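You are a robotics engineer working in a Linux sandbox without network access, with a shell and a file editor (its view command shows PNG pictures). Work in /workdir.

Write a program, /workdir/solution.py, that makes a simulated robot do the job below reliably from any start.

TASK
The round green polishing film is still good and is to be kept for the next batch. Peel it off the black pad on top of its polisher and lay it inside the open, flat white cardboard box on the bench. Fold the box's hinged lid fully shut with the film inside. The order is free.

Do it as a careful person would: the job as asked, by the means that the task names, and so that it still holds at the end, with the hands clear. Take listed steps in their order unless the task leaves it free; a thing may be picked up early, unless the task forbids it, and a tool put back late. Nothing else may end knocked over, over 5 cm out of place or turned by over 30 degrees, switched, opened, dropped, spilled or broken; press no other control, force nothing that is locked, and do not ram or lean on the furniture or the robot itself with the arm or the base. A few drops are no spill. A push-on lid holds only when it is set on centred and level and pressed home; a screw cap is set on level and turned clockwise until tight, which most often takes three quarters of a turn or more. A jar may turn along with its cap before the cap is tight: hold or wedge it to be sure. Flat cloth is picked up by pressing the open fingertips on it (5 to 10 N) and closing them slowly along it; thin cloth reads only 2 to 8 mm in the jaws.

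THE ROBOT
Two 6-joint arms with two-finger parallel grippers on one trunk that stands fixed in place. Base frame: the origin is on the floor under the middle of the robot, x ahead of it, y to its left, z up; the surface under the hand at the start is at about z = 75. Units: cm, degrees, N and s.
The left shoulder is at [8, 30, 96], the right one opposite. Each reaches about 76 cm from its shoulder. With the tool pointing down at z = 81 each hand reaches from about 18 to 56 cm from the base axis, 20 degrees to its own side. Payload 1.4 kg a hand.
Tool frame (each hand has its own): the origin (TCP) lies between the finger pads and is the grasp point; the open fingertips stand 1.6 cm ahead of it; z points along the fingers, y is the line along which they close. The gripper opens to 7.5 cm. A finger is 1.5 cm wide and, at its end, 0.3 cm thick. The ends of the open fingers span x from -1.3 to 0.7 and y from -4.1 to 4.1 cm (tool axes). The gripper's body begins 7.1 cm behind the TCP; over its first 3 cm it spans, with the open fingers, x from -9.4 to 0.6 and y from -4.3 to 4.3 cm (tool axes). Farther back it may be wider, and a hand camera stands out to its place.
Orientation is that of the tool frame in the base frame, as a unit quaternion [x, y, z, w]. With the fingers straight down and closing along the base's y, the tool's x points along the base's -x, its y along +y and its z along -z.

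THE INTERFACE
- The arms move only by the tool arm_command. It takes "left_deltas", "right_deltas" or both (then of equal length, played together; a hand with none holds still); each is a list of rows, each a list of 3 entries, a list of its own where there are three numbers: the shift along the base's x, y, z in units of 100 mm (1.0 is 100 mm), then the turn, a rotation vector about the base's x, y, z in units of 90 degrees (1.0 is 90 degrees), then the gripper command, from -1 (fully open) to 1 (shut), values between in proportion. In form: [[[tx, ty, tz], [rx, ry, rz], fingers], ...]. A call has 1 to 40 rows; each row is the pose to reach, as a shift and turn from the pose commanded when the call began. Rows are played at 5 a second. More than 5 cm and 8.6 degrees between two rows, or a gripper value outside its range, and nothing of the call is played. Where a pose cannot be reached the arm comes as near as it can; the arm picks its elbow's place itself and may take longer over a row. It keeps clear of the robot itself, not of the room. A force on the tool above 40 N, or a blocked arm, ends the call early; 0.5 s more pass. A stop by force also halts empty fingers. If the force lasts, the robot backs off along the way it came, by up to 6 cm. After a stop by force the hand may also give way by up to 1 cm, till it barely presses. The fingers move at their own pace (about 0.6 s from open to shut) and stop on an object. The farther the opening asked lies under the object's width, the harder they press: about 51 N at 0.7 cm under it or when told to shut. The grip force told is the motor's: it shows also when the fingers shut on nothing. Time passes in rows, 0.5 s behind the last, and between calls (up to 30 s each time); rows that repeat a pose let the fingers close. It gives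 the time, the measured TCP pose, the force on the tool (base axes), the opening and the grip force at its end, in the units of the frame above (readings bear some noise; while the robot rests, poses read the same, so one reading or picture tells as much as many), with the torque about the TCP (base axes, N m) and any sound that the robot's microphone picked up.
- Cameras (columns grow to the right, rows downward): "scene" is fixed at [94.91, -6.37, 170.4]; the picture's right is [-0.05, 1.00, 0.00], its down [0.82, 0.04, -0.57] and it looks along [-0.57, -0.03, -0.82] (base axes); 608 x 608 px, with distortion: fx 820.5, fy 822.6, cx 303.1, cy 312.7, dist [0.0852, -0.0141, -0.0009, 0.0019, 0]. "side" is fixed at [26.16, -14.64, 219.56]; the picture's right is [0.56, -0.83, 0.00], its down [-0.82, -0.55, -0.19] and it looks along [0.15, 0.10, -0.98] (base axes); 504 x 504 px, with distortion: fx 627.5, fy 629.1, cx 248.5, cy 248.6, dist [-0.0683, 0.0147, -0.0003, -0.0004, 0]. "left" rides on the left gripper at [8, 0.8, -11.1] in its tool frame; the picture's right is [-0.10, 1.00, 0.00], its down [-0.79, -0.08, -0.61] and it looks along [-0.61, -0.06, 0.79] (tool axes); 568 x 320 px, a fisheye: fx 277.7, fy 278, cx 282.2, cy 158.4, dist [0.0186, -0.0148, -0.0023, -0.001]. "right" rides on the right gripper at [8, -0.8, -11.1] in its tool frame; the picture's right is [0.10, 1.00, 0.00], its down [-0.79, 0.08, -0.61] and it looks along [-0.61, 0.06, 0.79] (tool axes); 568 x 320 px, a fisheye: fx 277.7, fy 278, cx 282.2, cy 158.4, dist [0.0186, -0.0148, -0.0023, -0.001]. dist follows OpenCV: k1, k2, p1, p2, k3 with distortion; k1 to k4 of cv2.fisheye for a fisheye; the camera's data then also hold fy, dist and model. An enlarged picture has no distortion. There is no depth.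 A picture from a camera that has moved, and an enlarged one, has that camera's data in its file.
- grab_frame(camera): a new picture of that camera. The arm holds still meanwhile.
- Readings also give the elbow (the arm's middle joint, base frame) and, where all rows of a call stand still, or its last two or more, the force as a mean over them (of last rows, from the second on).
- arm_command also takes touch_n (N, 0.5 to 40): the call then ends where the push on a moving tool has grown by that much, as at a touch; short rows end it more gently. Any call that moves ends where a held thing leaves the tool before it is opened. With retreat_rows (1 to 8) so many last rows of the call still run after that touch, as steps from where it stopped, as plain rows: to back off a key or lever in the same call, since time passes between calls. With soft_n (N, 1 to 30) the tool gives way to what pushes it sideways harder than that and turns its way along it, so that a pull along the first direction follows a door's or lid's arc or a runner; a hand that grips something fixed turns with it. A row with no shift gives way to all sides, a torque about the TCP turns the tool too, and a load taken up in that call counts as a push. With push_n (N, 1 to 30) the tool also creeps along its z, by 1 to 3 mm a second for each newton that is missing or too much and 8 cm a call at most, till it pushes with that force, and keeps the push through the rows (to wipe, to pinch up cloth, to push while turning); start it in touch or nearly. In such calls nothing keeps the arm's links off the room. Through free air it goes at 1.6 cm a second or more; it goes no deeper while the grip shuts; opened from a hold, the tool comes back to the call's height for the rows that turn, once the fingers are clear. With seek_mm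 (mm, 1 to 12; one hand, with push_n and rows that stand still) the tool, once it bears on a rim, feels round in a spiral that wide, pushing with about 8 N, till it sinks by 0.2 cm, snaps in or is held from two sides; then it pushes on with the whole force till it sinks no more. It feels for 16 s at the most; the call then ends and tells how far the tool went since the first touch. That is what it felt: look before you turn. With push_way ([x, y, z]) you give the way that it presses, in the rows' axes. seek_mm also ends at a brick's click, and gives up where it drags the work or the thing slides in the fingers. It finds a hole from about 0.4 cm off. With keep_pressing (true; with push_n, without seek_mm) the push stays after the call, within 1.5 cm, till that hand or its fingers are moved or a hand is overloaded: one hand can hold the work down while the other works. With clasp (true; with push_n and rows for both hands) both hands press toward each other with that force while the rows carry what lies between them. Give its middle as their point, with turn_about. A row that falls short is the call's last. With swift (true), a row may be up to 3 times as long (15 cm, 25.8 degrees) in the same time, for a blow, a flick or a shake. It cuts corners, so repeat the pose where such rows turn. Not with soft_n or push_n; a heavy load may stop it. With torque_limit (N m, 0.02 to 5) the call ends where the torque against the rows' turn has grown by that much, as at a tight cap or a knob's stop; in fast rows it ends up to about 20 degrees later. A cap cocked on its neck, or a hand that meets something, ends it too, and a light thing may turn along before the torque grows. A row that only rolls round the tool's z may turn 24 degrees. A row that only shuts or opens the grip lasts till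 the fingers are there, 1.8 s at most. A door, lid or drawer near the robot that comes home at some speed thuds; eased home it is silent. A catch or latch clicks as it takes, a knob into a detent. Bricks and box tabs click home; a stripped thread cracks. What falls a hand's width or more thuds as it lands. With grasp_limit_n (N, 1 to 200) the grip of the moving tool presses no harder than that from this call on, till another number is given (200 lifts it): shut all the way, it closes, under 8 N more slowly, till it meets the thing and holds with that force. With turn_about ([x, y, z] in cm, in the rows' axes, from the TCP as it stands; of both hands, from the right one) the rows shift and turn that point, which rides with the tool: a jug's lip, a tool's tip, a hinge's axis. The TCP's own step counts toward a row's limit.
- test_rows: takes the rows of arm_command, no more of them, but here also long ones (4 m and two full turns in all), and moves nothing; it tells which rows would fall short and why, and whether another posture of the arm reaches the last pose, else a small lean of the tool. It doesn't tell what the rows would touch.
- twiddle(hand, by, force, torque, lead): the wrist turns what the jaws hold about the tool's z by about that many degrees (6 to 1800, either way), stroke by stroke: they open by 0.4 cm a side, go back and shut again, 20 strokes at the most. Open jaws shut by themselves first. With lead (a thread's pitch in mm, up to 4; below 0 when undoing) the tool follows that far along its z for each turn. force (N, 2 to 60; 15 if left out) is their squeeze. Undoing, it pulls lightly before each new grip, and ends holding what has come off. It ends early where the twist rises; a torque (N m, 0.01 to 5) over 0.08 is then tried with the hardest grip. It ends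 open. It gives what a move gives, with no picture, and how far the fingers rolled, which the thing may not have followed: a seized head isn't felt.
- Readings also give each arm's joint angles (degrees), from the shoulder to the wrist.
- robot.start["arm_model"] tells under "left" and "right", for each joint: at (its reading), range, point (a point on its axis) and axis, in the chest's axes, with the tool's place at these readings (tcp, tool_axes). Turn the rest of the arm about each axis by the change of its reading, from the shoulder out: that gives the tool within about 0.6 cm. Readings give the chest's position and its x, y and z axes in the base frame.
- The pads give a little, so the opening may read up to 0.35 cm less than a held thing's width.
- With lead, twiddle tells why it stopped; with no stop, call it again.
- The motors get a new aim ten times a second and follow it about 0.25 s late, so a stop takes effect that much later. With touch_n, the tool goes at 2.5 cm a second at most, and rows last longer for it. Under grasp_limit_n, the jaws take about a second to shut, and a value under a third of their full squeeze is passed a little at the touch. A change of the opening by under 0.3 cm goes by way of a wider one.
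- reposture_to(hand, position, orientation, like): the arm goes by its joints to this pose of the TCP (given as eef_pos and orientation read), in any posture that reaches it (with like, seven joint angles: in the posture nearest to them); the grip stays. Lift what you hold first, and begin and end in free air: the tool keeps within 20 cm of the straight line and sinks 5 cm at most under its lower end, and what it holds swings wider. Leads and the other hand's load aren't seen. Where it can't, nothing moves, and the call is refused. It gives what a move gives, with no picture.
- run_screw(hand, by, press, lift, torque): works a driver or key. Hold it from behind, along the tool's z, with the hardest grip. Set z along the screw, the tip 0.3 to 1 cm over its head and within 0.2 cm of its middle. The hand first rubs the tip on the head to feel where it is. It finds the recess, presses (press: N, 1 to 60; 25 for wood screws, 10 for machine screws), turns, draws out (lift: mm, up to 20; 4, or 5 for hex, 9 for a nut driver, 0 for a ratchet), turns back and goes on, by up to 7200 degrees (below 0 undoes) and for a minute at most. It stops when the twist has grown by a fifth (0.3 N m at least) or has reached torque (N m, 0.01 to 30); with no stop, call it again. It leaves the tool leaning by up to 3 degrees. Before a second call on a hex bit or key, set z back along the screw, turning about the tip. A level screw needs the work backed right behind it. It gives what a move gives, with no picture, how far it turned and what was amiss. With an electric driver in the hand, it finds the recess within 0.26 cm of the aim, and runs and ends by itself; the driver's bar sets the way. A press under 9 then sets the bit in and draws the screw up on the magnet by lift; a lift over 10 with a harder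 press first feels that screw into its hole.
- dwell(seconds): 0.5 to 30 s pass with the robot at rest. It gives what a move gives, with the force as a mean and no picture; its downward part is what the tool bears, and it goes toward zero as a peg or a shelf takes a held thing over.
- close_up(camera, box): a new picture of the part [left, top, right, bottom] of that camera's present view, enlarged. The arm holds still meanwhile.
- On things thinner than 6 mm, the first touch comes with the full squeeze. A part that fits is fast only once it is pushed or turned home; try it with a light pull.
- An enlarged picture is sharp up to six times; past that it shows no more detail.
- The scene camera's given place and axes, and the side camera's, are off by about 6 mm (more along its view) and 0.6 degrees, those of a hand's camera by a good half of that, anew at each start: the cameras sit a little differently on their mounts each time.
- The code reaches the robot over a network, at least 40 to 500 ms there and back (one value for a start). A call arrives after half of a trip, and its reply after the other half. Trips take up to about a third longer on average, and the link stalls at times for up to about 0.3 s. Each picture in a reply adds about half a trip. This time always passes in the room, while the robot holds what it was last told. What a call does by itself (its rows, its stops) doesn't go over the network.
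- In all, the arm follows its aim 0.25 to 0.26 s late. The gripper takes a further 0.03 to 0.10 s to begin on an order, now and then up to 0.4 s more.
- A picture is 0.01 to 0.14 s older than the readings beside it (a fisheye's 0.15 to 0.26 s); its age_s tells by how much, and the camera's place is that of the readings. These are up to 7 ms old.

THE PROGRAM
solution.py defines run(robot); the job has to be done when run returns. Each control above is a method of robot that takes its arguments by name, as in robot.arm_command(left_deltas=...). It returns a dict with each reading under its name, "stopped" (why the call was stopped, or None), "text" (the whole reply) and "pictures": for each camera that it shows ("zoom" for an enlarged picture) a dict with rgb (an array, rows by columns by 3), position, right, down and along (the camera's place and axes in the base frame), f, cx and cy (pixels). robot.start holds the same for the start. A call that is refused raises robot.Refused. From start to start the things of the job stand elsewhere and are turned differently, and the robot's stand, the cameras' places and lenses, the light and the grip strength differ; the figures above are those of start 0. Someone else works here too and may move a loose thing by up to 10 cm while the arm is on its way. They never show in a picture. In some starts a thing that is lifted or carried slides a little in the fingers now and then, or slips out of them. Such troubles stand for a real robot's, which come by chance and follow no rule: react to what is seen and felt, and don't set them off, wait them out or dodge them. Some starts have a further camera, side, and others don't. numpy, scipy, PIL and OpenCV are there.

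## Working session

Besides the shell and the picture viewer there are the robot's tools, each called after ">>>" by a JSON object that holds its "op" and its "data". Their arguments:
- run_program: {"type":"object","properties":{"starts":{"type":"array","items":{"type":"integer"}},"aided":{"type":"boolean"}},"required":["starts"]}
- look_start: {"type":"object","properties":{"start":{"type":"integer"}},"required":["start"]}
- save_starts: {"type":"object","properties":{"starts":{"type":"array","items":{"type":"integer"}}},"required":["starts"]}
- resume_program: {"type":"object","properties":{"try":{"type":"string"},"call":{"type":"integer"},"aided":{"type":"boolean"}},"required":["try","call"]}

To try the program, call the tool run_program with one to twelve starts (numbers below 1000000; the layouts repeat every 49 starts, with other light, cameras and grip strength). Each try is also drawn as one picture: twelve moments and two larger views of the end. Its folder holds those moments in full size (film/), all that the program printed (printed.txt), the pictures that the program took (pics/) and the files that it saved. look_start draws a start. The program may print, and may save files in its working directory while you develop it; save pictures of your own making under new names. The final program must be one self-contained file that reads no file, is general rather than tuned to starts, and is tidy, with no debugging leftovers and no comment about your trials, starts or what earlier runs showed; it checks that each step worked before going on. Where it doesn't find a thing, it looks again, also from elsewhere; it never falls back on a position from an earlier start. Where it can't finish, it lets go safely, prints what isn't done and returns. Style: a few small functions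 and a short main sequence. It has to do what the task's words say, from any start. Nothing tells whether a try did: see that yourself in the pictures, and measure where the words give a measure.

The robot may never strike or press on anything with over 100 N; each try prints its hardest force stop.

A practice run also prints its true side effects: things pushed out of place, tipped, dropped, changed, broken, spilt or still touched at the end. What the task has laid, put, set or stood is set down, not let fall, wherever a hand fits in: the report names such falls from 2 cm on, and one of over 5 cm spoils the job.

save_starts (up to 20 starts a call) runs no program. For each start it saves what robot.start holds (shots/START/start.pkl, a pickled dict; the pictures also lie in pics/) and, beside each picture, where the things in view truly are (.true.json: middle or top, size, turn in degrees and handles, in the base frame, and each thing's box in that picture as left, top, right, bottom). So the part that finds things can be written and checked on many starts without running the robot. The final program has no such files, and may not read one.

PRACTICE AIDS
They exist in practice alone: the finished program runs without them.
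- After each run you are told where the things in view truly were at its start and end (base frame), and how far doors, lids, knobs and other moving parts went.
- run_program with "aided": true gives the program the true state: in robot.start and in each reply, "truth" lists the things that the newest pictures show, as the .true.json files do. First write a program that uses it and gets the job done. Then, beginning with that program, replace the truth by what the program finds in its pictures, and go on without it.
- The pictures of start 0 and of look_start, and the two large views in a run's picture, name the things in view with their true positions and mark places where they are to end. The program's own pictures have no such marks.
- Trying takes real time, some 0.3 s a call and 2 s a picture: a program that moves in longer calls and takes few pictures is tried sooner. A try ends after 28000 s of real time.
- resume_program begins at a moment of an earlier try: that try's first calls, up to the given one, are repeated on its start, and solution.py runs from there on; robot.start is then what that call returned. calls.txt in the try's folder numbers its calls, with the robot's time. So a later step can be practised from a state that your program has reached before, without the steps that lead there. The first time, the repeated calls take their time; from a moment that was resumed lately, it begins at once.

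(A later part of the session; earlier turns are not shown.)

>>> {"op": "run_program", "data": {"starts": [6051,6073,6086,6092,6095,6083,6098,6075]}}

```text
start 6051: the program ran to its end; ended at 246 s after 112 calls; force stops 0; side effects: none; picture: runs/082_start6051/film.png
truly, at the start (base frame, cm): polishing film middle [76.9, 17.6, 101.9]; lapping film box middle [53.5, -1.3, 75.7], turned -167.0 degrees; film box lid middle [55.9, -12.1, 82.3], turned to 125.0 degrees (shut 0.0, open 125.0); bottle cap middle [52.8, 19.8, 90.2], turned -25.0 degrees; water bottle middle [52.8, 19.8, 82.8], turned -25.0 degrees; masking tape roll middle [47.4, 29.5, 76.0], turned -15.0 degrees; rubber polishing pad middle [60.2, 38.5, 81.5], turned -48.0 degrees; rubber polishing pad middle [60.5, 38.1, 81.5], turned -48.0 degrees; rubber polishing pad middle [60.9, 37.7, 81.5], turned -48.0 degrees; rubber polishing pad middle [61.3, 37.3, 81.5], turned -48.0 degrees; rubber polishing pad middle [61.7, 36.9, 81.5], turned -48.0 degrees; start key middle [34.8, 36.4, 87.0], slid to -0.0 (shut 0.0, open 0.1); mains switch middle [35.4, 33.1, 78.5], turned to 12.0 degrees (shut -12.0, open 12.0); clear plastic tub middle [63.6, 34.6, 78.7], turned -48.0 degrees; clear key middle [33.2, 38.0, 87.0], slid to -0.0 (shut 0.0, open 0.1); clear plastic bag middle [67.5, 30.6, 82.4]
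truly, at the end (base frame, cm): polishing film middle [53.8, -1.4, 75.4]; lapping film box middle [53.4, -1.3, 75.7], turned -167.0 degrees; film box lid middle [53.4, -1.2, 76.5], turned to -0.0 degrees (shut 0.0, open 125.0); front right clamp lever middle [40.5, 36.9, 104.3], turned to 112.0 degrees (shut 0.0, open 115.0); jog key middle [31.6, 39.6, 87.0], slid to -0.0 (shut 0.0, open 0.1); clear key middle [33.2, 38.0, 87.0], slid to -0.0 (shut 0.0, open 0.1); down key middle [30.1, 41.2, 87.0], slid to -0.0 (shut 0.0, open 0.1); start key middle [34.8, 36.4, 87.0], slid to -0.0 (shut 0.0, open 0.1); up key middle [28.5, 42.8, 87.0], slid to -0.0 (shut 0.0, open 0.1); mode key middle [26.9, 44.4, 87.0], slid to -0.0 (shut 0.0, open 0.1); platen crank middle [41.6, 51.0, 100.0], turned to -0.0 degrees (shut 0.0, open 360.0); rubber polishing pad middle [41.9, 51.7, 101.6], turned -45.0 degrees; platen middle [41.9, 51.7, 100.8], turned to 0.0 degrees (shut 0.0, open 360.0); mains switch middle [35.4, 33.1, 78.5], turned to 12.0 degrees (shut -12.0, open 12.0); short-tailed cable coil middle [17.7, 28.0, 76.1], turned -45.0 degrees; first fibre polisher middle [39.9, 49.2, 91.2], turned -45.0 degrees
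truly, parts that move: film box lid turns from 0 (shut) to 125 (open) degrees: 125 at the start, -0 to 125 on the way, -0 at the end; start key slides from 0 (shut) to 1 (open) mm: -0 at the start, -0 to -0 on the way, -0 at the end; mains switch turns from -12 (shut) to 12 (open) degrees: 12 at the start, 12 to 12 on the way, 12 at the end; clear key slides from 0 (shut) to 1 (open) mm: -0 at the start, -0 to -0 on the way, -0 at the end; front right clamp lever turns from 0 (shut) to 115 (open) degrees: 112 at the start, 0 to 112 on the way, 112 at the end; front left clamp lever turns from 0 (shut) to 115 (open) degrees: 0 at the start, 0 to 115 on the way, 0 at the end; down key slides from 0 (shut) to 1 (open) mm: -0 at the start, -0 to -0 on the way, -0 at the end; platen turns from 0 (shut) to 360 (open) degrees: 0 at the start, 0 to 0 on the way, 0 at the end
Done: the film lies in the box and the lid is shut.

start 6073: the program ran to its end; ended at 331 s after 145 calls; force stops 0; side effects: none; picture: runs/082_start6073/film.png
truly, at the start (base frame, cm): polishing film middle [76.9, 31.7, 101.9]; lapping film box middle [59.3, 8.9, 75.7], turned 125.0 degrees; film box lid middle [50.1, 2.6, 82.3], turned to 125.0 degrees (shut 0.0, open 125.0); bottle cap middle [52.8, 33.9, 90.2], turned -25.0 degrees; water bottle middle [52.8, 33.9, 82.8], turned -25.0 degrees; masking tape roll middle [47.4, 43.6, 76.0], turned -15.0 degrees; mains switch middle [35.4, 47.2, 78.5], turned to 12.0 degrees (shut -12.0, open 12.0); start key middle [34.8, 50.6, 87.0], slid to -0.0 (shut 0.0, open 0.1); mode key middle [61.8, 24.6, 87.0], slid to -0.0 (shut 0.0, open 0.1); clear key middle [33.2, 52.2, 87.0], slid to -0.0 (shut 0.0, open 0.1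); up key middle [63.3, 23.0, 87.0], slid to -0.0 (shut 0.0, open 0.1); front right clamp lever middle [40.5, 51.0, 104.3], turned to 112.0 degrees (shut 0.0, open 115.0); down key middle [64.9, 21.4, 87.0], slid to -0.0 (shut 0.0, open 0.1); down key middle [30.1, 55.3, 87.0], slid to -0.0 (shut 0.0, open 0.1); front left clamp lever middle [62.1, 31.8, 104.3], turned to 0.0 degrees (shut 0.0, open 115.0); short-tailed cable coil middle [17.7, 42.2, 76.1], turned -45.0 degrees
truly, at the end (base frame, cm): polishing film middle [59.2, 8.5, 75.5]; lapping film box middle [59.3, 8.9, 75.7], turned 125.0 degrees; film box lid middle [59.4, 9.0, 76.5], turned to -0.0 degrees (shut 0.0, open 125.0); front left clamp lever middle [62.1, 31.8, 104.3], turned to 0.0 degrees (shut 0.0, open 115.0); bottle cap middle [52.8, 33.9, 90.2], turned -25.0 degrees; mode key middle [61.8, 24.6, 87.0], slid to -0.0 (shut 0.0, open 0.1); up key middle [63.3, 23.0, 87.0], slid to -0.0 (shut 0.0, open 0.1); down key middle [64.9, 21.4, 87.0], slid to -0.0 (shut 0.0, open 0.1); front right clamp lever middle [77.6, 17.0, 104.3], turned to 0.0 degrees (shut 0.0, open 115.0); jog key middle [66.5, 19.8, 87.0], slid to -0.0 (shut 0.0, open 0.1); rubber polishing pad middle [76.8, 31.7, 101.6], turned -45.0 degrees; clear key middle [68.0, 18.2, 87.0], slid to -0.0 (shut 0.0, open 0.1); platen middle [76.9, 31.7, 100.8], turned to -0.0 degrees (shut 0.0, open 360.0); start key middle [69.6, 16.6, 87.0], slid to -0.0 (shut 0.0, open 0.1); front right clamp lever middle [40.5, 51.0, 104.3], turned to 112.0 degrees (shut 0.0, open 115.0); water bottle middle [52.8, 33.9, 82.8], turned -25.0 degrees
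truly, parts that move: film box lid turns from 0 (shut) to 125 (open) degrees: 125 at the start, -0 to 125 on the way, -0 at the end; mains switch turns from -12 (shut) to 12 (open) degrees: 12 at the start, 12 to 12 on the way, 12 at the end; start key slides from 0 (shut) to 1 (open) mm: -0 at the start, -0 to -0 on the way, -0 at the end; mode key slides from 0 (shut) to 1 (open) mm: -0 at the start, -0 to -0 on the way, -0 at the end; clear key slides from 0 (shut) to 1 (open) mm: -0 at the start, -0 to -0 on the way, -0 at the end; up key slides from 0 (shut) to 1 (open) mm: -0 at the start, -0 to -0 on the way, -0 at the end; front right clamp lever turns from 0 (shut) to 115 (open) degrees: 112 at the start, 0 to 112 on the way, 0 at the end; down key slides from 0 (shut) to 1 (open) mm: -0 at the start, -0 to -0 on the way, -0 at the end
Done: the film lies in the box and the lid is shut.

start 6086: the program ran to its end; ended at 461 s after 190 calls; force stops 0; side effects: none; picture: runs/082_start6086/film.png
truly, at the start (base frame, cm): polishing film middle [62.8, 31.7, 101.9]; lapping film box middle [43.6, 10.4, 75.7], turned -163.0 degrees; film box lid middle [46.8, -0.2, 82.3], turned to 125.0 degrees (shut 0.0, open 125.0); mode key middle [47.6, 24.6, 87.0], slid to -0.0 (shut 0.0, open 0.1); up key middle [49.2, 23.0, 87.0], slid to -0.0 (shut 0.0, open 0.1); bottle cap middle [38.6, 33.9, 90.2], turned -25.0 degrees; down key middle [50.8, 21.4, 87.0], slid to -0.0 (shut 0.0, open 0.1); jog key middle [52.3, 19.8, 87.0], slid to -0.0 (shut 0.0, open 0.1); water bottle middle [38.6, 33.9, 82.8], turned -25.0 degrees; clear key middle [53.9, 18.2, 87.0], slid to -0.0 (shut 0.0, open 0.1); start key middle [55.5, 16.6, 87.0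], slid to -0.0 (shut 0.0, open 0.1); front left clamp lever middle [48.0, 31.8, 104.3], turned to 0.0 degrees (shut 0.0, open 115.0); mains switch middle [56.0, 13.2, 78.5], turned to 12.0 degrees (shut -12.0, open 12.0); second fibre polisher middle [60.7, 29.3, 91.2], turned -46.0 degrees; masking tape roll middle [33.2, 43.6, 76.0], turned -15.0 degrees; clear plastic bag middle [53.3, 44.8, 82.4]
truly, at the end (base frame, cm): polishing film middle [43.7, 10.1, 75.4]; lapping film box middle [43.5, 10.4, 75.7], turned -163.0 degrees; film box lid middle [43.5, 10.5, 76.5], turned to -0.0 degrees (shut 0.0, open 125.0); front right clamp lever middle [26.4, 51.0, 104.3], turned to 112.0 degrees (shut 0.0, open 115.0); front left clamp lever middle [48.0, 31.8, 104.3], turned to 0.0 degrees (shut 0.0, open 115.0); bottle cap middle [38.6, 33.9, 90.2], turned -25.0 degrees; start key middle [20.7, 50.6, 87.0], slid to -0.0 (shut 0.0, open 0.1); water bottle middle [38.6, 33.9, 82.8], turned -25.0 degrees; clear key middle [19.1, 52.2, 87.0], slid to -0.0 (shut 0.0, open 0.1); front right clamp lever middle [63.5, 17.0, 104.3], turned to 0.0 degrees (shut 0.0, open 115.0); mode key middle [47.6, 24.6, 87.0], slid to -0.0 (shut 0.0, open 0.1); jog key middle [17.5, 53.8, 87.0], slid to -0.0 (shut 0.0, open 0.1); up key middle [49.2, 23.0, 87.0], slid to -0.0 (shut 0.0, open 0.1); down key middle [15.9, 55.3, 87.0], slid to -0.0 (shut 0.0, open 0.1); front left clamp lever middle [14.1, 63.8, 104.3], turned to 115.0 degrees (shut 0.0, open 115.0); mains switch middle [21.2, 47.2, 78.5], turned to 12.0 degrees (shut -12.0, open 12.0)
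truly, parts that move: film box lid turns from 0 (shut) to 125 (open) degrees: 125 at the start, -0 to 125 on the way, -0 at the end; mode key slides from 0 (shut) to 1 (open) mm: -0 at the start, -0 to -0 on the way, -0 at the end; up key slides from 0 (shut) to 1 (open) mm: -0 at the start, -0 to -0 on the way, -0 at the end; down key slides from 0 (shut) to 1 (open) mm: -0 at the start, -0 to -0 on the way, -0 at the end; jog key slides from 0 (shut) to 1 (open) mm: -0 at the start, -0 to -0 on the way, -0 at the end; clear key slides from 0 (shut) to 1 (open) mm: -0 at the start, -0 to -0 on the way, -0 at the end; start key slides from 0 (shut) to 1 (open) mm: -0 at the start, -0 to -0 on the way, -0 at the end; front left clamp lever turns from 0 (shut) to 115 (open) degrees: 0 at the start, 0 to 0 on the way, 0 at the end
Not done: the lid is not shut (the lid does not stay shut).

start 6092: the program ran to its end; ended at 243 s after 105 calls; force stops 0; side effects: none; picture: runs/082_start6092/film.png
truly, at the start (base frame, cm): polishing film middle [76.9, 24.6, 101.9]; lapping film box middle [54.0, 3.7, 75.7], turned 141.0 degrees; film box lid middle [47.0, -4.9, 82.3], turned to 125.0 degrees (shut 0.0, open 125.0); bottle cap middle [52.8, 26.9, 90.2], turned -25.0 degrees; start key middle [34.8, 43.5, 87.0], slid to -0.0 (shut 0.0, open 0.1); mains switch middle [35.4, 40.2, 78.5], turned to 12.0 degrees (shut -12.0, open 12.0); water bottle middle [52.8, 26.9, 82.8], turned -25.0 degrees; masking tape roll middle [47.4, 36.6, 76.0], turned -15.0 degrees; clear key middle [33.2, 45.1, 87.0], slid to -0.0 (shut 0.0, open 0.1); jog key middle [31.6, 46.7, 87.0], slid to -0.0 (shut 0.0, open 0.1); down key middle [30.1, 48.3,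 87.0], slid to -0.0 (shut 0.0, open 0.1); front right clamp lever middle [40.5, 43.9, 104.3], turned to 112.0 degrees (shut 0.0, open 115.0); up key middle [28.5, 49.8, 87.0], slid to -0.0 (shut 0.0, open 0.1); mode key middle [26.9, 51.4, 87.0], slid to -0.0 (shut 0.0, open 0.1); mode key middle [61.8, 17.5, 87.0], slid to -0.0 (shut 0.0, open 0.1); short-tailed cable coil middle [17.7, 35.1, 76.1], turned -45.0 degrees
truly, at the end (base frame, cm): polishing film middle [54.5, 3.6, 75.4]; lapping film box middle [54.1, 3.7, 75.7], turned 140.0 degrees; film box lid middle [54.2, 3.8, 76.5], turned to -0.0 degrees (shut 0.0, open 125.0); front left clamp lever middle [62.1, 24.8, 104.3], turned to 0.0 degrees (shut 0.0, open 115.0); bottle cap middle [52.8, 26.9, 90.2], turned -25.0 degrees; mode key middle [61.8, 17.5, 87.0], slid to -0.0 (shut 0.0, open 0.1); up key middle [63.3, 15.9, 87.0], slid to -0.0 (shut 0.0, open 0.1); down key middle [64.9, 14.3, 87.0], slid to -0.0 (shut 0.0, open 0.1); jog key middle [66.5, 12.7, 87.0], slid to -0.0 (shut 0.0, open 0.1); front right clamp lever middle [77.6, 9.9, 104.3], turned to 0.0 degrees (shut 0.0, open 115.0); clear key middle [68.0, 11.1, 87.0], slid to -0.0 (shut 0.0, open 0.1); rubber polishing pad middle [76.9, 24.6, 101.6], turned -45.0 degrees; platen middle [76.9, 24.6, 100.8], turned to -0.0 degrees (shut 0.0, open 360.0); front right clamp lever middle [40.5, 43.9, 104.3], turned to 112.0 degrees (shut 0.0, open 115.0); water bottle middle [52.8, 26.9, 82.8], turned -25.0 degrees; start key middle [69.6, 9.5, 87.0], slid to -0.0 (shut 0.0, open 0.1)
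truly, parts that move: film box lid turns from 0 (shut) to 125 (open) degrees: 125 at the start, -0 to 125 on the way, -0 at the end; start key slides from 0 (shut) to 1 (open) mm: -0 at the start, -0 to -0 on the way, -0 at the end; mains switch turns from -12 (shut) to 12 (open) degrees: 12 at the start, 12 to 12 on the way, 12 at the end; clear key slides from 0 (shut) to 1 (open) mm: -0 at the start, -0 to -0 on the way, -0 at the end; jog key slides from 0 (shut) to 1 (open) mm: -0 at the start, -0 to -0 on the way, -0 at the end; down key slides from 0 (shut) to 1 (open) mm: -0 at the start, -0 to -0 on the way, -0 at the end; front right clamp lever turns from 0 (shut) to 115 (open) degrees: 112 at the start, 0 to 112 on the way, 0 at the end; up key slides from 0 (shut) to 1 (open) mm: -0 at the start, -0 to -0 on the way, -0 at the end
Done: the film lies in the box and the lid is shut.

start 6095: the program ran to its end; ended at 265 s after 116 calls; force stops 0; side effects: none; picture: runs/082_start6095/film.png
truly, at the start (base frame, cm): polishing film middle [74.1, -27.4, 101.9]; lapping film box middle [58.7, -1.4, 75.7], turned 33.0 degrees; film box lid middle [52.6, 7.8, 82.3], turned to 125.0 degrees (shut 0.0, open 125.0); waste water tub middle [37.1, -35.0, 80.0], turned -135.0 degrees; mains switch middle [55.6, -20.6, 78.5], turned to 12.0 degrees (shut -12.0, open 12.0); start key middle [59.0, -20.1, 87.0], slid to -0.0 (shut 0.0, open 0.1); clear key middle [60.6, -18.5, 87.0], slid to -0.0 (shut 0.0, open 0.1); bottle cap middle [39.2, -54.1, 90.2], turned -115.0 degrees; water bottle middle [39.2, -54.1, 82.8], turned -115.0 degrees; front right clamp lever middle [59.4, -28.1, 104.3], turned to 0.0 degrees (shut 0.0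, open 115.0); lint-free wipe middle [53.8, -47.1, 75.1]; jog key middle [62.2, -17.0, 87.0], slid to -0.0 (shut 0.0, open 0.1); down key middle [63.8, -15.4, 87.0], slid to -0.0 (shut 0.0, open 0.1); up key middle [65.4, -13.8, 87.0], slid to -0.0 (shut 0.0, open 0.1); mode key middle [67.0, -12.3, 87.0], slid to -0.0 (shut 0.0, open 0.1); second fibre polisher middle [71.7, -25.3, 91.2], turned -136.0 degrees
truly, at the end (base frame, cm): polishing film middle [59.1, -1.5, 75.4]; lapping film box middle [58.7, -1.5, 75.7], turned 33.0 degrees; film box lid middle [58.7, -1.5, 76.5], turned to -0.0 degrees (shut 0.0, open 125.0); waste water tub middle [37.1, -35.0, 80.0], turned -135.0 degrees; bottle cap middle [39.2, -54.1, 90.2], turned -115.0 degrees; front right clamp lever middle [59.4, -28.1, 104.3], turned to 0.0 degrees (shut 0.0, open 115.0); water bottle middle [39.2, -54.1, 82.8], turned -115.0 degrees; front left clamp lever middle [74.3, -12.6, 104.3], turned to 0.0 degrees (shut 0.0, open 115.0); bottle cap middle [76.4, -3.3, 90.2], turned -115.0 degrees; start key middle [59.0, -20.1, 87.0], slid to -0.0 (shut 0.0, open 0.1); mode key middle [67.0, -12.3, 87.0], slid to -0.0 (shut 0.0, open 0.1); up key middle [65.4, -13.8, 87.0], slid to -0.0 (shut 0.0, open 0.1); down key middle [63.8, -15.4, 87.0], slid to -0.0 (shut 0.0, open 0.1); mains switch middle [55.6, -20.6, 78.5], turned to 12.0 degrees (shut -12.0, open 12.0); clear key middle [60.6, -18.5, 87.0], slid to -0.0 (shut 0.0, open 0.1); jog key middle [62.2, -17.0, 87.0], slid to -0.0 (shut 0.0, open 0.1)
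truly, parts that move: film box lid turns from 0 (shut) to 125 (open) degrees: 125 at the start, -0 to 125 on the way, -0 at the end; mains switch turns from -12 (shut) to 12 (open) degrees: 12 at the start, 12 to 12 on the way, 12 at the end; start key slides from 0 (shut) to 1 (open) mm: -0 at the start, -0 to -0 on the way, -0 at the end; clear key slides from 0 (shut) to 1 (open) mm: -0 at the start, -0 to -0 on the way, -0 at the end; front right clamp lever turns from 0 (shut) to 115 (open) degrees: 0 at the start, 0 to 0 on the way, 0 at the end; jog key slides from 0 (shut) to 1 (open) mm: -0 at the start, -0 to -0 on the way, -0 at the end; down key slides from 0 (shut) to 1 (open) mm: -0 at the start, -0 to -0 on the way, -0 at the end; up key slides from 0 (shut) to 1 (open) mm: -0 at the start, -0 to -0 on the way, -0 at the end
Done: the film lies in the box and the lid is shut.

start 6083: the program ran to its end; ended at 240 s after 110 calls; force stops 0; side effects: none; picture: runs/082_start6083/film.png
truly, at the start (base frame, cm): polishing film middle [61.8, 3.1, 101.9]; lapping film box middle [31.4, 4.7, 75.7], turned -179.0 degrees; film box lid middle [31.7, -6.4, 82.3], turned to 125.0 degrees (shut 0.0, open 125.0); waste water tub middle [41.0, -28.5, 80.0], turned -90.0 degrees; bottle cap middle [46.3, 21.7, 90.2], turned -70.0 degrees; water bottle middle [46.3, 21.7, 82.8], turned -70.0 degrees; masking tape roll middle [49.4, 32.3, 76.0], turned -60.0 degrees; mains switch middle [43.4, 43.4, 78.5], turned to 12.0 degrees (shut -12.0, open 12.0); start key middle [45.4, 46.2, 87.0], slid to -0.0 (shut 0.0, open 0.1); clear key middle [45.4, 48.4, 87.0], slid to -0.0 (shut 0.0, open 0.1); water bottle middle [56.0, -40.5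, 82.8], turned -70.0 degrees; jog key middle [45.4, 50.6, 87.0], slid to -0.0 (shut 0.0, open 0.1); mode key middle [46.1, 8.7, 87.0], slid to -0.0 (shut 0.0, open 0.1); front right clamp lever middle [49.7, 42.4, 104.3], turned to 112.0 degrees (shut 0.0, open 115.0); down key middle [45.4, 52.9, 87.0], slid to -0.0 (shut 0.0, open 0.1); up key middle [46.0, 6.5, 87.0], slid to -0.0 (shut 0.0, open 0.1)
truly, at the end (base frame, cm): polishing film middle [31.8, 5.2, 75.4]; lapping film box middle [31.5, 4.9, 75.7], turned -179.0 degrees; film box lid middle [31.4, 5.0, 76.5], turned to -0.0 degrees (shut 0.0, open 125.0); front right clamp lever middle [51.9, -7.9, 104.3], turned to 0.0 degrees (shut 0.0, open 115.0); clear key middle [45.9, -0.3, 87.0], slid to -0.0 (shut 0.0, open 0.1); jog key middle [46.0, 2.0, 87.0], slid to -0.0 (shut 0.0, open 0.1); start key middle [45.9, -2.5, 87.0], slid to -0.0 (shut 0.0, open 0.1); down key middle [46.0, 4.2, 87.0], slid to -0.0 (shut 0.0, open 0.1); front left clamp lever middle [51.4, 13.6, 104.3], turned to 0.0 degrees (shut 0.0, open 115.0); up key middle [46.0, 6.5, 87.0], slid to -0.0 (shut 0.0, open 0.1); mode key middle [46.1, 8.7, 87.0], slid to -0.0 (shut 0.0, open 0.1); rubber polishing pad middle [61.8, 3.1, 101.6], turned -90.0 degrees; platen middle [61.8, 3.1, 100.8], turned to -0.0 degrees (shut 0.0, open 360.0); mains switch middle [43.9, -5.2, 78.5], turned to 12.0 degrees (shut -12.0, open 12.0); bottle cap middle [46.3, 21.7, 90.2], turned -70.0 degrees; second fibre polisher middle [58.6, 2.8, 91.2], turned -91.0 degrees
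truly, parts that move: film box lid turns from 0 (shut) to 125 (open) degrees: 125 at the start, -0 to 125 on the way, -0 at the end; mains switch turns from -12 (shut) to 12 (open) degrees: 12 at the start, 12 to 12 on the way, 12 at the end; start key slides from 0 (shut) to 1 (open) mm: -0 at the start, -0 to -0 on the way, -0 at the end; clear key slides from 0 (shut) to 1 (open) mm: -0 at the start, -0 to -0 on the way, -0 at the end; jog key slides from 0 (shut) to 1 (open) mm: -0 at the start, -0 to -0 on the way, -0 at the end; mode key slides from 0 (shut) to 1 (open) mm: -0 at the start, -0 to -0 on the way, -0 at the end; front right clamp lever turns from 0 (shut) to 115 (open) degrees: 112 at the start, 0 to 112 on the way, 0 at the end; down key slides from 0 (shut) to 1 (open) mm: -0 at the start, -0 to -0 on the way, -0 at the end
Done: the film lies in the box and the lid is shut.

start 6098: the program ran to its end; ended at 214 s after 107 calls; force stops 0; side effects: none; picture: runs/082_start6098/film.png
truly, at the start (base frame, cm): polishing film middle [60.0, -48.6, 101.9]; lapping film box middle [42.6, -24.3, 75.7], turned 51.0 degrees; film box lid middle [33.9, -17.4, 82.3], turned to 125.0 degrees (shut 0.0, open 125.0); jog key middle [48.0, -38.2, 87.0], slid to -0.0 (shut 0.0, open 0.1); clear key middle [46.4, -39.7, 87.0], slid to -0.0 (shut 0.0, open 0.1); down key middle [49.7, -36.6, 87.0], slid to -0.0 (shut 0.0, open 0.1); start key middle [44.8, -41.3, 87.0], slid to -0.0 (shut 0.0, open 0.1); up key middle [51.3, -35.1, 87.0], slid to -0.0 (shut 0.0, open 0.1); mode key middle [52.9, -33.5, 87.0], slid to -0.0 (shut 0.0, open 0.1); mains switch middle [41.5, -41.8, 78.5], turned to 12.0 degrees (shut -12.0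, open 12.0); bottle cap middle [62.2, -24.5, 90.2], turned -115.0 degrees; water bottle middle [62.2, -24.5, 82.8], turned -115.0 degrees; second fibre polisher middle [57.6, -46.5, 91.2], turned -136.0 degrees; front right clamp lever middle [45.3, -49.3, 104.3], turned to 0.0 degrees (shut 0.0, open 115.0); front left clamp lever middle [60.1, -33.8, 104.3], turned to 0.0 degrees (shut 0.0, open 115.0); platen crank middle [59.3, -48.3, 100.0], turned to 0.0 degrees (shut 0.0, open 360.0)
truly, at the end (base frame, cm): polishing film middle [42.8, -24.6, 75.4]; lapping film box middle [42.6, -24.3, 75.7], turned 51.0 degrees; film box lid middle [42.7, -24.4, 76.5], turned to -0.0 degrees (shut 0.0, open 125.0); front left clamp lever middle [60.1, -33.8, 104.3], turned to 0.0 degrees (shut 0.0, open 115.0); front right clamp lever middle [45.3, -49.3, 104.3], turned to 0.0 degrees (shut 0.0, open 115.0); down key middle [49.7, -36.6, 87.0], slid to -0.0 (shut 0.0, open 0.1); jog key middle [48.0, -38.2, 87.0], slid to -0.0 (shut 0.0, open 0.1); up key middle [51.3, -35.1, 87.0], slid to -0.0 (shut 0.0, open 0.1); clear key middle [46.4, -39.7, 87.0], slid to -0.0 (shut 0.0, open 0.1); mode key middle [52.9, -33.5, 87.0], slid to -0.0 (shut 0.0, open 0.1); start key middle [44.8, -41.3, 87.0], slid to -0.0 (shut 0.0, open 0.1); rubber polishing pad middle [60.0, -48.6, 101.6], turned -135.0 degrees; platen middle [60.0, -48.6, 100.8], turned to -0.0 degrees (shut 0.0, open 360.0); bottle cap middle [62.2, -24.5, 90.2], turned -115.0 degrees; second fibre polisher middle [57.6, -46.5, 91.2], turned -136.0 degrees; mains switch middle [41.5, -41.8, 78.5], turned to 12.0 degrees (shut -12.0, open 12.0)
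truly, parts that move: film box lid turns from 0 (shut) to 125 (open) degrees: 125 at the start, -0 to 125 on the way, -0 at the end; jog key slides from 0 (shut) to 1 (open) mm: -0 at the start, -0 to -0 on the way, -0 at the end; clear key slides from 0 (shut) to 1 (open) mm: -0 at the start, -0 to -0 on the way, -0 at the end; down key slides from 0 (shut) to 1 (open) mm: -0 at the start, -0 to -0 on the way, -0 at the end; start key slides from 0 (shut) to 1 (open) mm: -0 at the start, -0 to -0 on the way, -0 at the end; up key slides from 0 (shut) to 1 (open) mm: -0 at the start, -0 to -0 on the way, -0 at the end; mode key slides from 0 (shut) to 1 (open) mm: -0 at the start, -0 to -0 on the way, -0 at the end; mains switch turns from -12 (shut) to 12 (open) degrees: 12 at the start, 12 to 12 on the way, 12 at the end
Done: the film lies in the box and the lid is shut.

start 6075: the program ran to its end; ended at 245 s after 109 calls; force stops 0; side effects: none; picture: runs/082_start6075/film.png
truly, at the start (base frame, cm): polishing film middle [61.8, -6.9, 101.9]; lapping film box middle [30.6, -8.3, 75.7], turned -2.0 degrees; film box lid middle [31.1, 2.8, 82.3], turned to 125.0 degrees (shut 0.0, open 125.0); waste water tub middle [41.0, -38.5, 80.0], turned -90.0 degrees; mains switch middle [43.4, 33.4, 78.5], turned to 12.0 degrees (shut -12.0, open 12.0); short-tailed cable coil middle [27.4, 42.3, 76.1], turned -90.0 degrees; mains switch middle [43.9, -15.2, 78.5], turned to 12.0 degrees (shut -12.0, open 12.0); start key middle [45.9, -12.5, 87.0], slid to -0.0 (shut 0.0, open 0.1); down key middle [45.4, 42.9, 87.0], slid to -0.0 (shut 0.0, open 0.1); clear key middle [45.9, -10.3, 87.0], slid to -0.0 (shut 0.0, open 0.1); up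 key middle [45.4, 45.1, 87.0], slid to -0.0 (shut 0.0, open 0.1); jog key middle [46.0, -8.0, 87.0], slid to -0.0 (shut 0.0, open 0.1); mode key middle [45.4, 47.4, 87.0], slid to -0.0 (shut 0.0, open 0.1); front right clamp lever middle [51.9, -17.9, 104.3], turned to 0.0 degrees (shut 0.0, open 115.0); masking tape roll middle [49.4, 22.3, 76.0], turned -60.0 degrees; bottle cap middle [46.3, 11.7, 90.2], turned -70.0 degrees
truly, at the end (base frame, cm): polishing film middle [31.1, -8.8, 75.4]; lapping film box middle [30.9, -8.9, 75.7], turned -3.0 degrees; film box lid middle [30.9, -9.0, 76.5], turned to -0.0 degrees (shut 0.0, open 125.0); front left clamp lever middle [51.4, 3.6, 104.3], turned to 0.0 degrees (shut 0.0, open 115.0); mode key middle [46.1, -1.3, 87.0], slid to -0.0 (shut 0.0, open 0.1); up key middle [46.0, -3.5, 87.0], slid to -0.0 (shut 0.0, open 0.1); down key middle [46.0, -5.8, 87.0], slid to -0.0 (shut 0.0, open 0.1); jog key middle [46.0, -8.0, 87.0], slid to -0.0 (shut 0.0, open 0.1); bottle cap middle [46.3, 11.7, 90.2], turned -70.0 degrees; clear key middle [45.9, -10.3, 87.0], slid to -0.0 (shut 0.0, open 0.1); front right clamp lever middle [51.9, -17.9, 104.3], turned to 0.0 degrees (shut 0.0, open 115.0); start key middle [45.9, -12.5, 87.0], slid to -0.0 (shut 0.0, open 0.1); rubber polishing pad middle [61.8, -6.9, 101.6], turned -90.0 degrees; platen middle [61.8, -6.9, 100.8], turned to -0.0 degrees (shut 0.0, open 360.0); water bottle middle [46.3, 11.7, 82.8], turned -70.0 degrees; second fibre polisher middle [58.6, -7.2, 91.2], turned -91.0 degrees
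truly, parts that move: film box lid turns from 0 (shut) to 125 (open) degrees: 125 at the start, -0 to 125 on the way, -0 at the end; mains switch turns from -12 (shut) to 12 (open) degrees: 12 at the start, 12 to 12 on the way, 12 at the end; mains switch turns from -12 (shut) to 12 (open) degrees: 12 at the start, 12 to 12 on the way, 12 at the end; start key slides from 0 (shut) to 1 (open) mm: -0 at the start, -0 to -0 on the way, -0 at the end; down key slides from 0 (shut) to 1 (open) mm: -0 at the start, -0 to -0 on the way, -0 at the end; clear key slides from 0 (shut) to 1 (open) mm: -0 at the start, -0 to -0 on the way, -0 at the end; up key slides from 0 (shut) to 1 (open) mm: -0 at the start, -0 to -0 on the way, -0 at the end; jog key slides from 0 (shut) to 1 (open) mm: -0 at the start, -0 to -0 on the way, -0 at the end
Done: the film lies in the box and the lid is shut.
```

```bash
cd /workdir; grep -n "fit_shut_lid\|lid_is_shut\|follow_box\|find_box ->\|fold_lid ->\|offsets\|sight_filled" runs/082_start6086/log.txt | cut -c1-260; ls runs/082_start6086/pics | tail -40; cat dev/p/t_shut3.py
```

```text
21:   offsets [ 0.  -0.6  0.6  1.1  0.3 -0.1]
23:   #16 find_box -> <[43.96  9.76 74.97] yaw -72.4 tilt [0. 0.]> 
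31:   offsets [ 0.7 -1.9 -0.8  2.6  1.6  0.8]
87:   offsets [ 0.6 -1.9 -0.8  2.6  1.3  0.6]
89:   #63 find_box -> <[42.66  8.93 75.05] yaw -74.0 tilt [0. 0.]> 
95:   offsets [-0.7 -1.8 -1.3  3.7 -0.8 -0.7]
101:   offsets [-0.6 -1.6 -1.2  3.7 -0.7 -0.6]
106:   offsets [-0.7 -1.4 -1.   3.7 -0.8 -0.6]
111:   offsets [-0.8 -1.1 -0.7  3.7 -1.  -0.7]
124:   #89 sight_filled_box -> <[42.44  9.89 74.97] yaw -72.8 tilt [-0.2  0.3]> [0.19 0.3  0.  ] 
125:   offsets [-0.9 -1.1 -0.7  3.8 -1.1 -0.8]
139:   #100 sight_filled_box -> <[44.47 10.36 75.47] yaw -73.5 tilt [-1.1  0.6]> [0.   0.36 0.  ] 
140:   offsets [-0.  -0.2  0.2  0.1 -0.2  0.3]
142:   #100 follow_box -> <[44.03 10.33 75.01] yaw -73.5 tilt [0. 0.]> 
152:   #109 fold_lid -> None 
154:   #112 fit_shut_lid -> <[44.02 10.54 76.16] yaw -73.9 tilt [-1.4  0.7]> clear 0.65 [0.57 0.61 0.66 0.78] 
155:   #112 lid_is_shut -> False 
157:   #114 sight_filled_box -> None None 
170:   #138 find_box -> <[44.03 10.33 75.01] yaw -73.5 tilt [0. 0.]> 
171:   #138 follow_box -> <[44.03 10.33 75.01] yaw -73.5 tilt [0. 0.]> 
179:   #147 fold_lid -> None 
181:   #150 fit_shut_lid -> <[44.01 10.55 76.08] yaw -73.8 tilt [-1.5  0.5]> clear 0.64 [0.56 0.6  0.64 0.77] 
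182:   #150 lid_is_shut -> False 
184:   #152 sight_filled_box -> None None 
197:   #176 find_box -> <[44.03 10.33 75.01] yaw -73.5 tilt [0. 0.]> 
198:   #176 follow_box -> <[44.03 10.33 75.01] yaw -73.5 tilt [0. 0.]> 
206:   #185 fold_lid -> None 
208:   #188 fit_shut_lid -> <[44.   10.59 76.06] yaw -73.7 tilt [-1.5  0.4]> clear 0.65 [0.56 0.61 0.65 0.78] 
209:   #188 lid_is_shut -> False 
185_right.json
185_right.png
186_right.json
186_right.png
187_zoom.json
187_zoom.png
189_right.json
189_right.png
190_right.json
190_right.png
191_zoom.json
191_zoom.png
193_right.json
193_right.png
194_right.json
194_right.png
195_zoom.json
195_zoom.png
197_right.json
197_right.png
198_right.json
198_right.png
199_zoom.json
199_zoom.png
202_right.json
202_right.png
203_right.json
203_right.png
204_zoom.json
204_zoom.png
206_right.json
206_right.png
207_right.json
207_right.png
208_zoom.json
208_zoom.png
221_right.json
221_right.png
222_zoom.json
222_zoom.png
from t_cal import *
import re,os
from multiprocessing import Pool
def one(r):
    s=int(r.split('start')[1]); l=L[s%49]
    f=sorted(glob.glob(r+'/pics/*zoom.png'))
    if not f: return None
    pic=loadpic(f[-1]); v=View(pic,I)
    if np.mean(pic['rgb'][...,2].astype(int)-pic['rgb'][...,1]>50)<0.01: return None
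    # where the raw pose puts the lid
    best=None
    for z in (74,76.4,79):
        t=find_squares(v,np.r_[l['box'][:2],z],8,LID_HALF,l['hinge']+np.arange(-15,16,3),0.4)[0]
        lid,c=fit_shut_lid(v,t)
        if best is None or c.mean()>best[1]: best=(lid,c.mean())
    ref=best[0]
    # a corrected view in which that lid lies level
    goal=level([*ref.p[:2],76.5],ref.yaw); v=View(pic,goal.carry(ref.inverse()))
    rng=np.random.default_rng(s); out=[]
    for k in range(6):
        err=Frame(goal.p+rng.normal(0,.4,3),Rot.from_rotvec(rng.normal(0,.7,3),degrees=True)*goal.R)
        v=View(pic,err.carry(ref.inverse()))
        box=level([*(goal.p[:2]+rng.normal(0,.5,2)),75],goal.yaw+rng.normal(0,1.5))
        tops=find_squares(v,box.out(RIM_HIGH*UP),5,LID_HALF,box.yaw+np.arange(-15,16,3),0.4)
        fits=[fit_shut_lid(v,t) for t in tops[:3]]
        out.append([(np.degrees(np.arccos(min(1,f.R.apply(UP)[2]))),c.mean()) for f,c in fits])
    return r,best[1],np.array(out)
if __name__=='__main__':
    runs=[r for r in sorted(glob.glob('/workdir/runs/*')) if os.path.basename(r)[:3] in('038','040','048','063','064','071','072','075','076','077')]
    with Pool(4) as p: R=[x for x in p.map(one,runs) if x]
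    pickle.dump(R,open('/tmp/shut3.pkl','wb'))
    bad1=bad3=n=0
    for r,c,o in R:
        one_=o[:,0]; three=o[np.arange(len(o)),o[:,:,1].argmax(1)]
        b1=((one_[:,0]>4)|(one_[:,1]<=.5)).sum(); b3=((three[:,0]>4)|(three[:,1]<=.5)).sum(); bad1+=b1; bad3+=b3; n+=len(o)
        if b1 or b3: print(os.path.basename(r),round(c,2),b1,b3,one_.T.round(2).tolist())
    print(len(R),n,bad1,bad3)
```

```bash
cd /workdir; for s in 6051 6073 6086 6092 6095 6083 6098 6075; do echo $s; grep "carry_off\|lay_film:" runs/082_start$s/log.txt | awk '{for(i=1;i<=NF;i++) if($i=="w") printf "%s:%s ", $1,$(i+1)}'; echo; grep -c "draw_film ->" runs/082_start$s/log.txt; grep "lay_film ->" runs/082_start$s/log.txt | cut -c1-200; done; ls runs/082_start6095/pics
```

```text
6051
#53:0.13 #56:0.13 #63:0.13 #64:0.13 #65:0.13 #68:0.13 #69:0.13 #70:0.13 #73:0.13 #74:0.13 #75:0.13 #78:0.13 #79:0.13 #82:0.13 
0
   #86 lay_film -> <[53.14 -1.87 74.98] yaw -77.3 tilt [0. 0.]> 
6073
#95:0.13 #99:0.13 #106:0.13 #107:0.13 #108:0.13 #111:0.13 #112:0.13 #115:0.13 #116:0.13 #117:0.13 #120:0.13 #121:0.13 #124:0.13 
0
   #128 lay_film -> <[58.98  8.26 74.92] yaw -144.9 tilt [0. 0.]> 
6086
#54:0.11 #57:0.11 #64:0.11 #65:0.11 #66:0.11 #69:0.11 #70:0.11 #71:0.11 #74:0.11 #75:0.11 #78:0.11 #79:0.11 #82:0.11 #83:0.11 
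0
   #87 lay_film -> <[42.3   9.89 74.92] yaw -72.7 tilt [0. 0.]> 
6092
#55:0.14 #58:0.14 #65:0.14 #66:0.14 #67:0.14 #70:0.14 #71:0.14 #72:0.14 #73:0.14 #76:0.14 #77:0.14 #80:0.14 #81:0.14 #84:0.14 
0
   #88 lay_film -> <[53.67  3.62 74.96] yaw -129.0 tilt [0. 0.]> 
6095
#55:0.15 #58:0.15 #65:0.15 #66:0.15 #67:0.15 #70:0.15 #71:0.15 #74:0.15 #75:0.15 #76:0.15 #77:0.15 #80:0.15 #81:0.15 #84:0.15 #85:0.15 #86:0.15 #87:0.15 
0
   #91 lay_film -> <[57.96 -0.11 74.89] yaw 123.8 tilt [0. 0.]> 
6083
#52:0.17 #55:0.17 #62:0.17 #63:0.17 #64:0.17 #67:0.17 #68:0.17 #69:0.17 #70:0.17 #73:0.17 #74:0.17 #75:0.17 #76:0.17 #79:0.17 #80:0.17 #83:0.17 
0
   #87 lay_film -> <[30.38  4.62 74.95] yaw -89.9 tilt [0. 0.]> 
6098
#53:0.15 #56:0.15 #63:0.15 #64:0.15 #65:0.15 #66:0.15 #67:0.15 #70:0.15 #71:0.15 #72:0.15 #73:0.15 #76:0.15 #77:0.15 #78:0.15 #79:0.15 #82:0.15 #83:0.15 #86:0.15 
0
   #90 lay_film -> <[ 41.45 -23.63  74.85] yaw 142.0 tilt [0. 0.]> 
6075
#52:0.13 #55:0.13 #62:0.13 #63:0.13 #64:0.13 #65:0.13 #66:0.13 #69:0.13 #70:0.13 #73:0.13 #74:0.13 #77:0.13 #78:0.13 #81:0.13 
0
   #85 lay_film -> <[30.88 -8.06 74.97] yaw 88.0 tilt [0. 0.]> 
000_left.json
000_left.png
000_right.json
000_right.png
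000_scene.json
000_scene.png
000_side.json
000_side.png
009_side.json
009_side.png
010_right.json
010_right.png
013_right.json
013_right.png
015_right.json
015_right.png
018_right.json
018_right.png
019_right.json
019_right.png
020_zoom.json
020_zoom.png
024_right.json
024_right.png
025_zoom.json
025_zoom.png
027_right.json
027_right.png
029_right.json
029_right.png
030_zoom.json
030_zoom.png
044_right.json
044_right.png
049_right.json
049_right.png
050_zoom.json
050_zoom.png
053_right.json
053_right.png
054_zoom.json
054_zoom.png
056_right.json
056_right.png
057_zoom.json
057_zoom.png
072_right.json
072_right.png
073_zoom.json
073_zoom.png
076_right.json
076_right.png
077_zoom.json
077_zoom.png
080_right.json
080_right.png
081_right.json
081_right.png
082_zoom.json
082_zoom.png
087_right.json
087_right.png
088_zoom.json
088_zoom.png
092_right.json
092_right.png
093_zoom.json
093_zoom.png
098_right.json
098_right.png
099_zoom.json
099_zoom.png
103_right.json
103_right.png
104_zoom.json
104_zoom.png
114_right.json
114_right.png
115_zoom.json
115_zoom.png
123_left.json
123_left.png
125_left.json
125_left.png
127_left.json
127_left.png
130_left.json
130_left.png
131_zoom.json
131_zoom.png
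144_left.json
144_left.png
145_zoom.json
145_zoom.png
```

```bash
cd /workdir; python3 - <<'EOF'
from PIL import Image
import glob
fs=['runs/082_start6095/pics/073_zoom.png','runs/082_start6095/pics/077_zoom.png','runs/082_start6095/pics/081_right.png','runs/082_start6095/pics/082_zoom.png','runs/082_start6086/pics/222_zoom.png','runs/082_start6086/pics/221_right.png']
W=Image.new('RGB',(1500,900))
for i,f in enumerate(fs):
    im=Image.open(f).convert('RGB'); im.thumbnail((500,450)); W.paste(im,(i%3*500,i//3*450))
W.save('/tmp/m.png')
EOF
```

```text
(no output)
```

View /tmp/m.png

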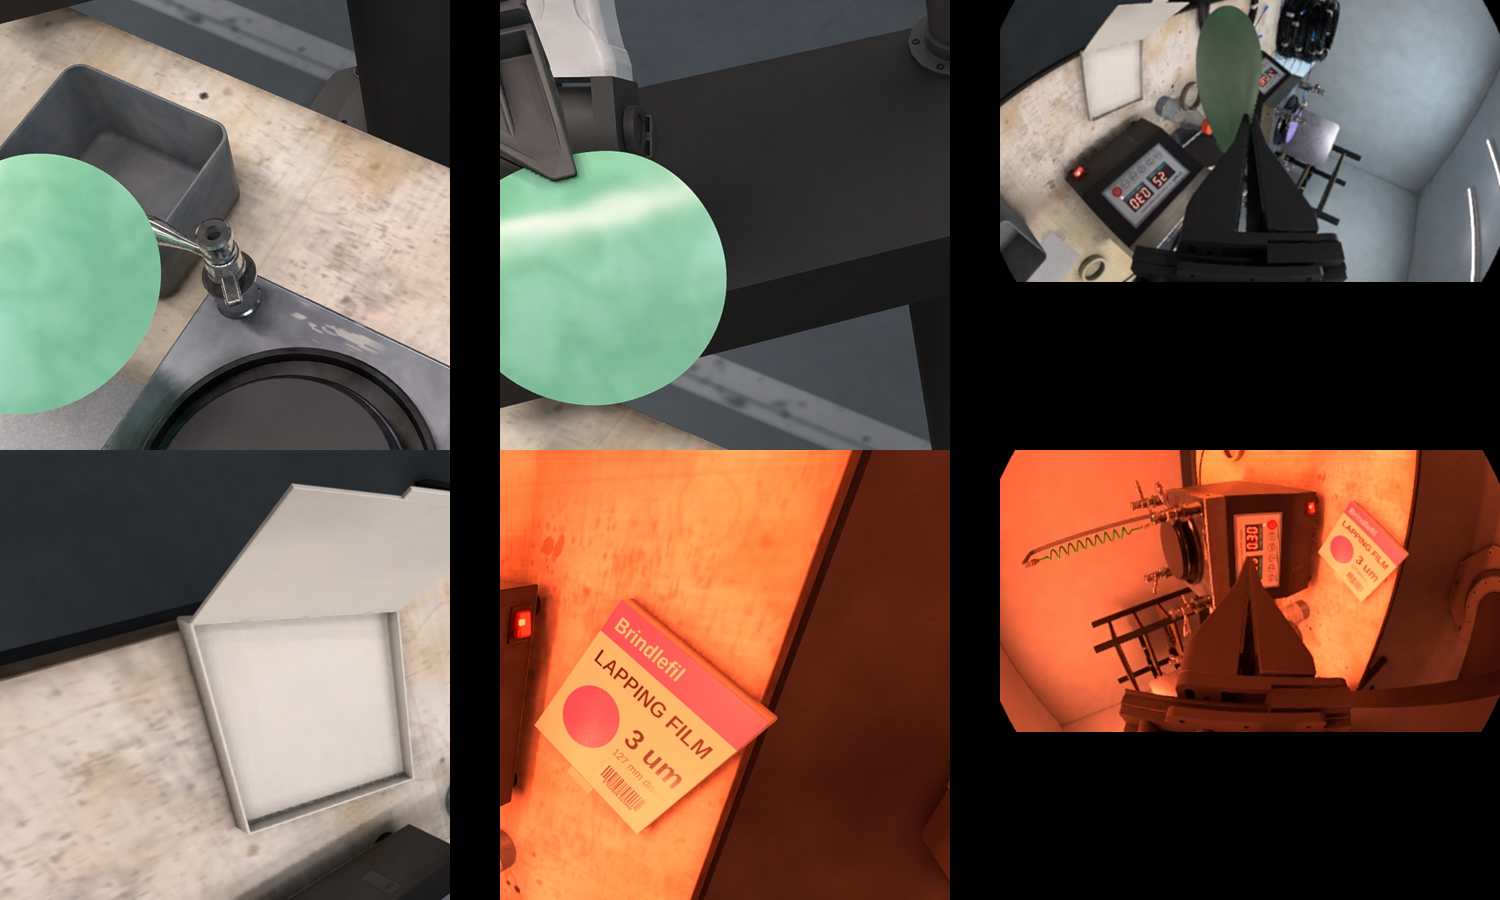

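```bash
cd /workdir; python3 - <<'EOF'
from PIL import Image
import glob,numpy as np
d='runs/082_start6086/pics/'
fs=sorted(glob.glob(d+'*.png')); print([f[len(d):-4] for f in fs][:52])
z=[f for f in fs if 'zoom' in f]
pick=[d+'000_scene.png',d+'000_left.png',d+'000_right.png',z[1],[f for f in z if int(f[len(d):][:3])<118][-1],[f for f in z if int(f[len(d):][:3])<136][-1]]
print(pick)
W=Image.new('RGB',(1350,800))
for i,f in enumerate(pick):
    im=Image.open(f).convert('RGB'); im.thumbnail((450,400)); W.paste(im,(i%3*450,i//3*400))
W.save('/tmp/m.png')
EOF
cat dev/p/t_cal.py | head -20
```

```text
['000_left', '000_right', '000_scene', '000_side', '009_side', '010_left', '013_left', '015_left', '018_left', '019_left', '020_zoom', '024_left', '025_zoom', '026_left', '029_left', '030_zoom', '044_left', '049_left', '050_zoom', '054_left', '055_zoom', '058_left', '059_zoom', '070_left', '071_zoom', '074_left', '075_zoom', '078_left', '079_left', '080_zoom', '085_left', '086_zoom', '090_left', '091_zoom', '095_left', '096_zoom', '099_left', '100_zoom', '109_left', '110_zoom', '116_right', '118_right', '120_right', '123_right', '124_zoom', '138_right', '139_zoom', '140_right', '141_zoom', '143_right', '144_right', '145_zoom']
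['runs/082_start6086/pics/000_scene.png', 'runs/082_start6086/pics/000_left.png', 'runs/082_start6086/pics/000_right.png', 'runs/082_start6086/pics/025_zoom.png', 'runs/082_start6086/pics/110_zoom.png', 'runs/082_start6086/pics/124_zoom.png']
import sys,time,glob,pickle; sys.path.insert(0,'..')
for f in ('a_head','b_see','c_plan'): exec(open(f+'.py').read())
from lib import loadpic
np.set_printoptions(precision=2,suppress=True,linewidth=200)
L=pickle.load(open('../layouts.pkl','rb')); I=level([0,0,0])
def tcp(pic,side):
    cam=np.array([[-0.10*side,1,0],[-.79,-.08*side,-.61],[-.61,-.06*side,.79]])
    R=Rot.align_vectors(np.array([pic['right'],pic['down'],pic['along']]),cam)[0]
    return Frame(pic['position']-R.apply([8,.8*side,-11.1]),R)
def sightings(s):
    l=L[s]; side=1 if l['film'][1]>0 else -1; box=level([*l['box'][:2],75],l['hinge'])
    f=sorted(x for x in glob.glob(f'/workdir/runs/013_start{s}/pics/*.png') if '000_' not in x)
    S=[]
    for k in (0,1,2):
        P=tcp(loadpic(f[2*k]),side); v=View(loadpic(f[2*k+1]),I)
        if k==1:
            sc,f0=find_disc(v,l["film"],8,np.arange(95,109.)); g,sup=fit_film(v,f0,2); X=level(l['film'])
        else:
            sq=find_squares(v,box.p+1.4*UP,5,6.9,box.yaw+np.arange(-6,7,3),0.6)
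            g,sup=fit_box(v,Frame(sq[0].p-1.4*UP,sq[0].R),2); X=box
```

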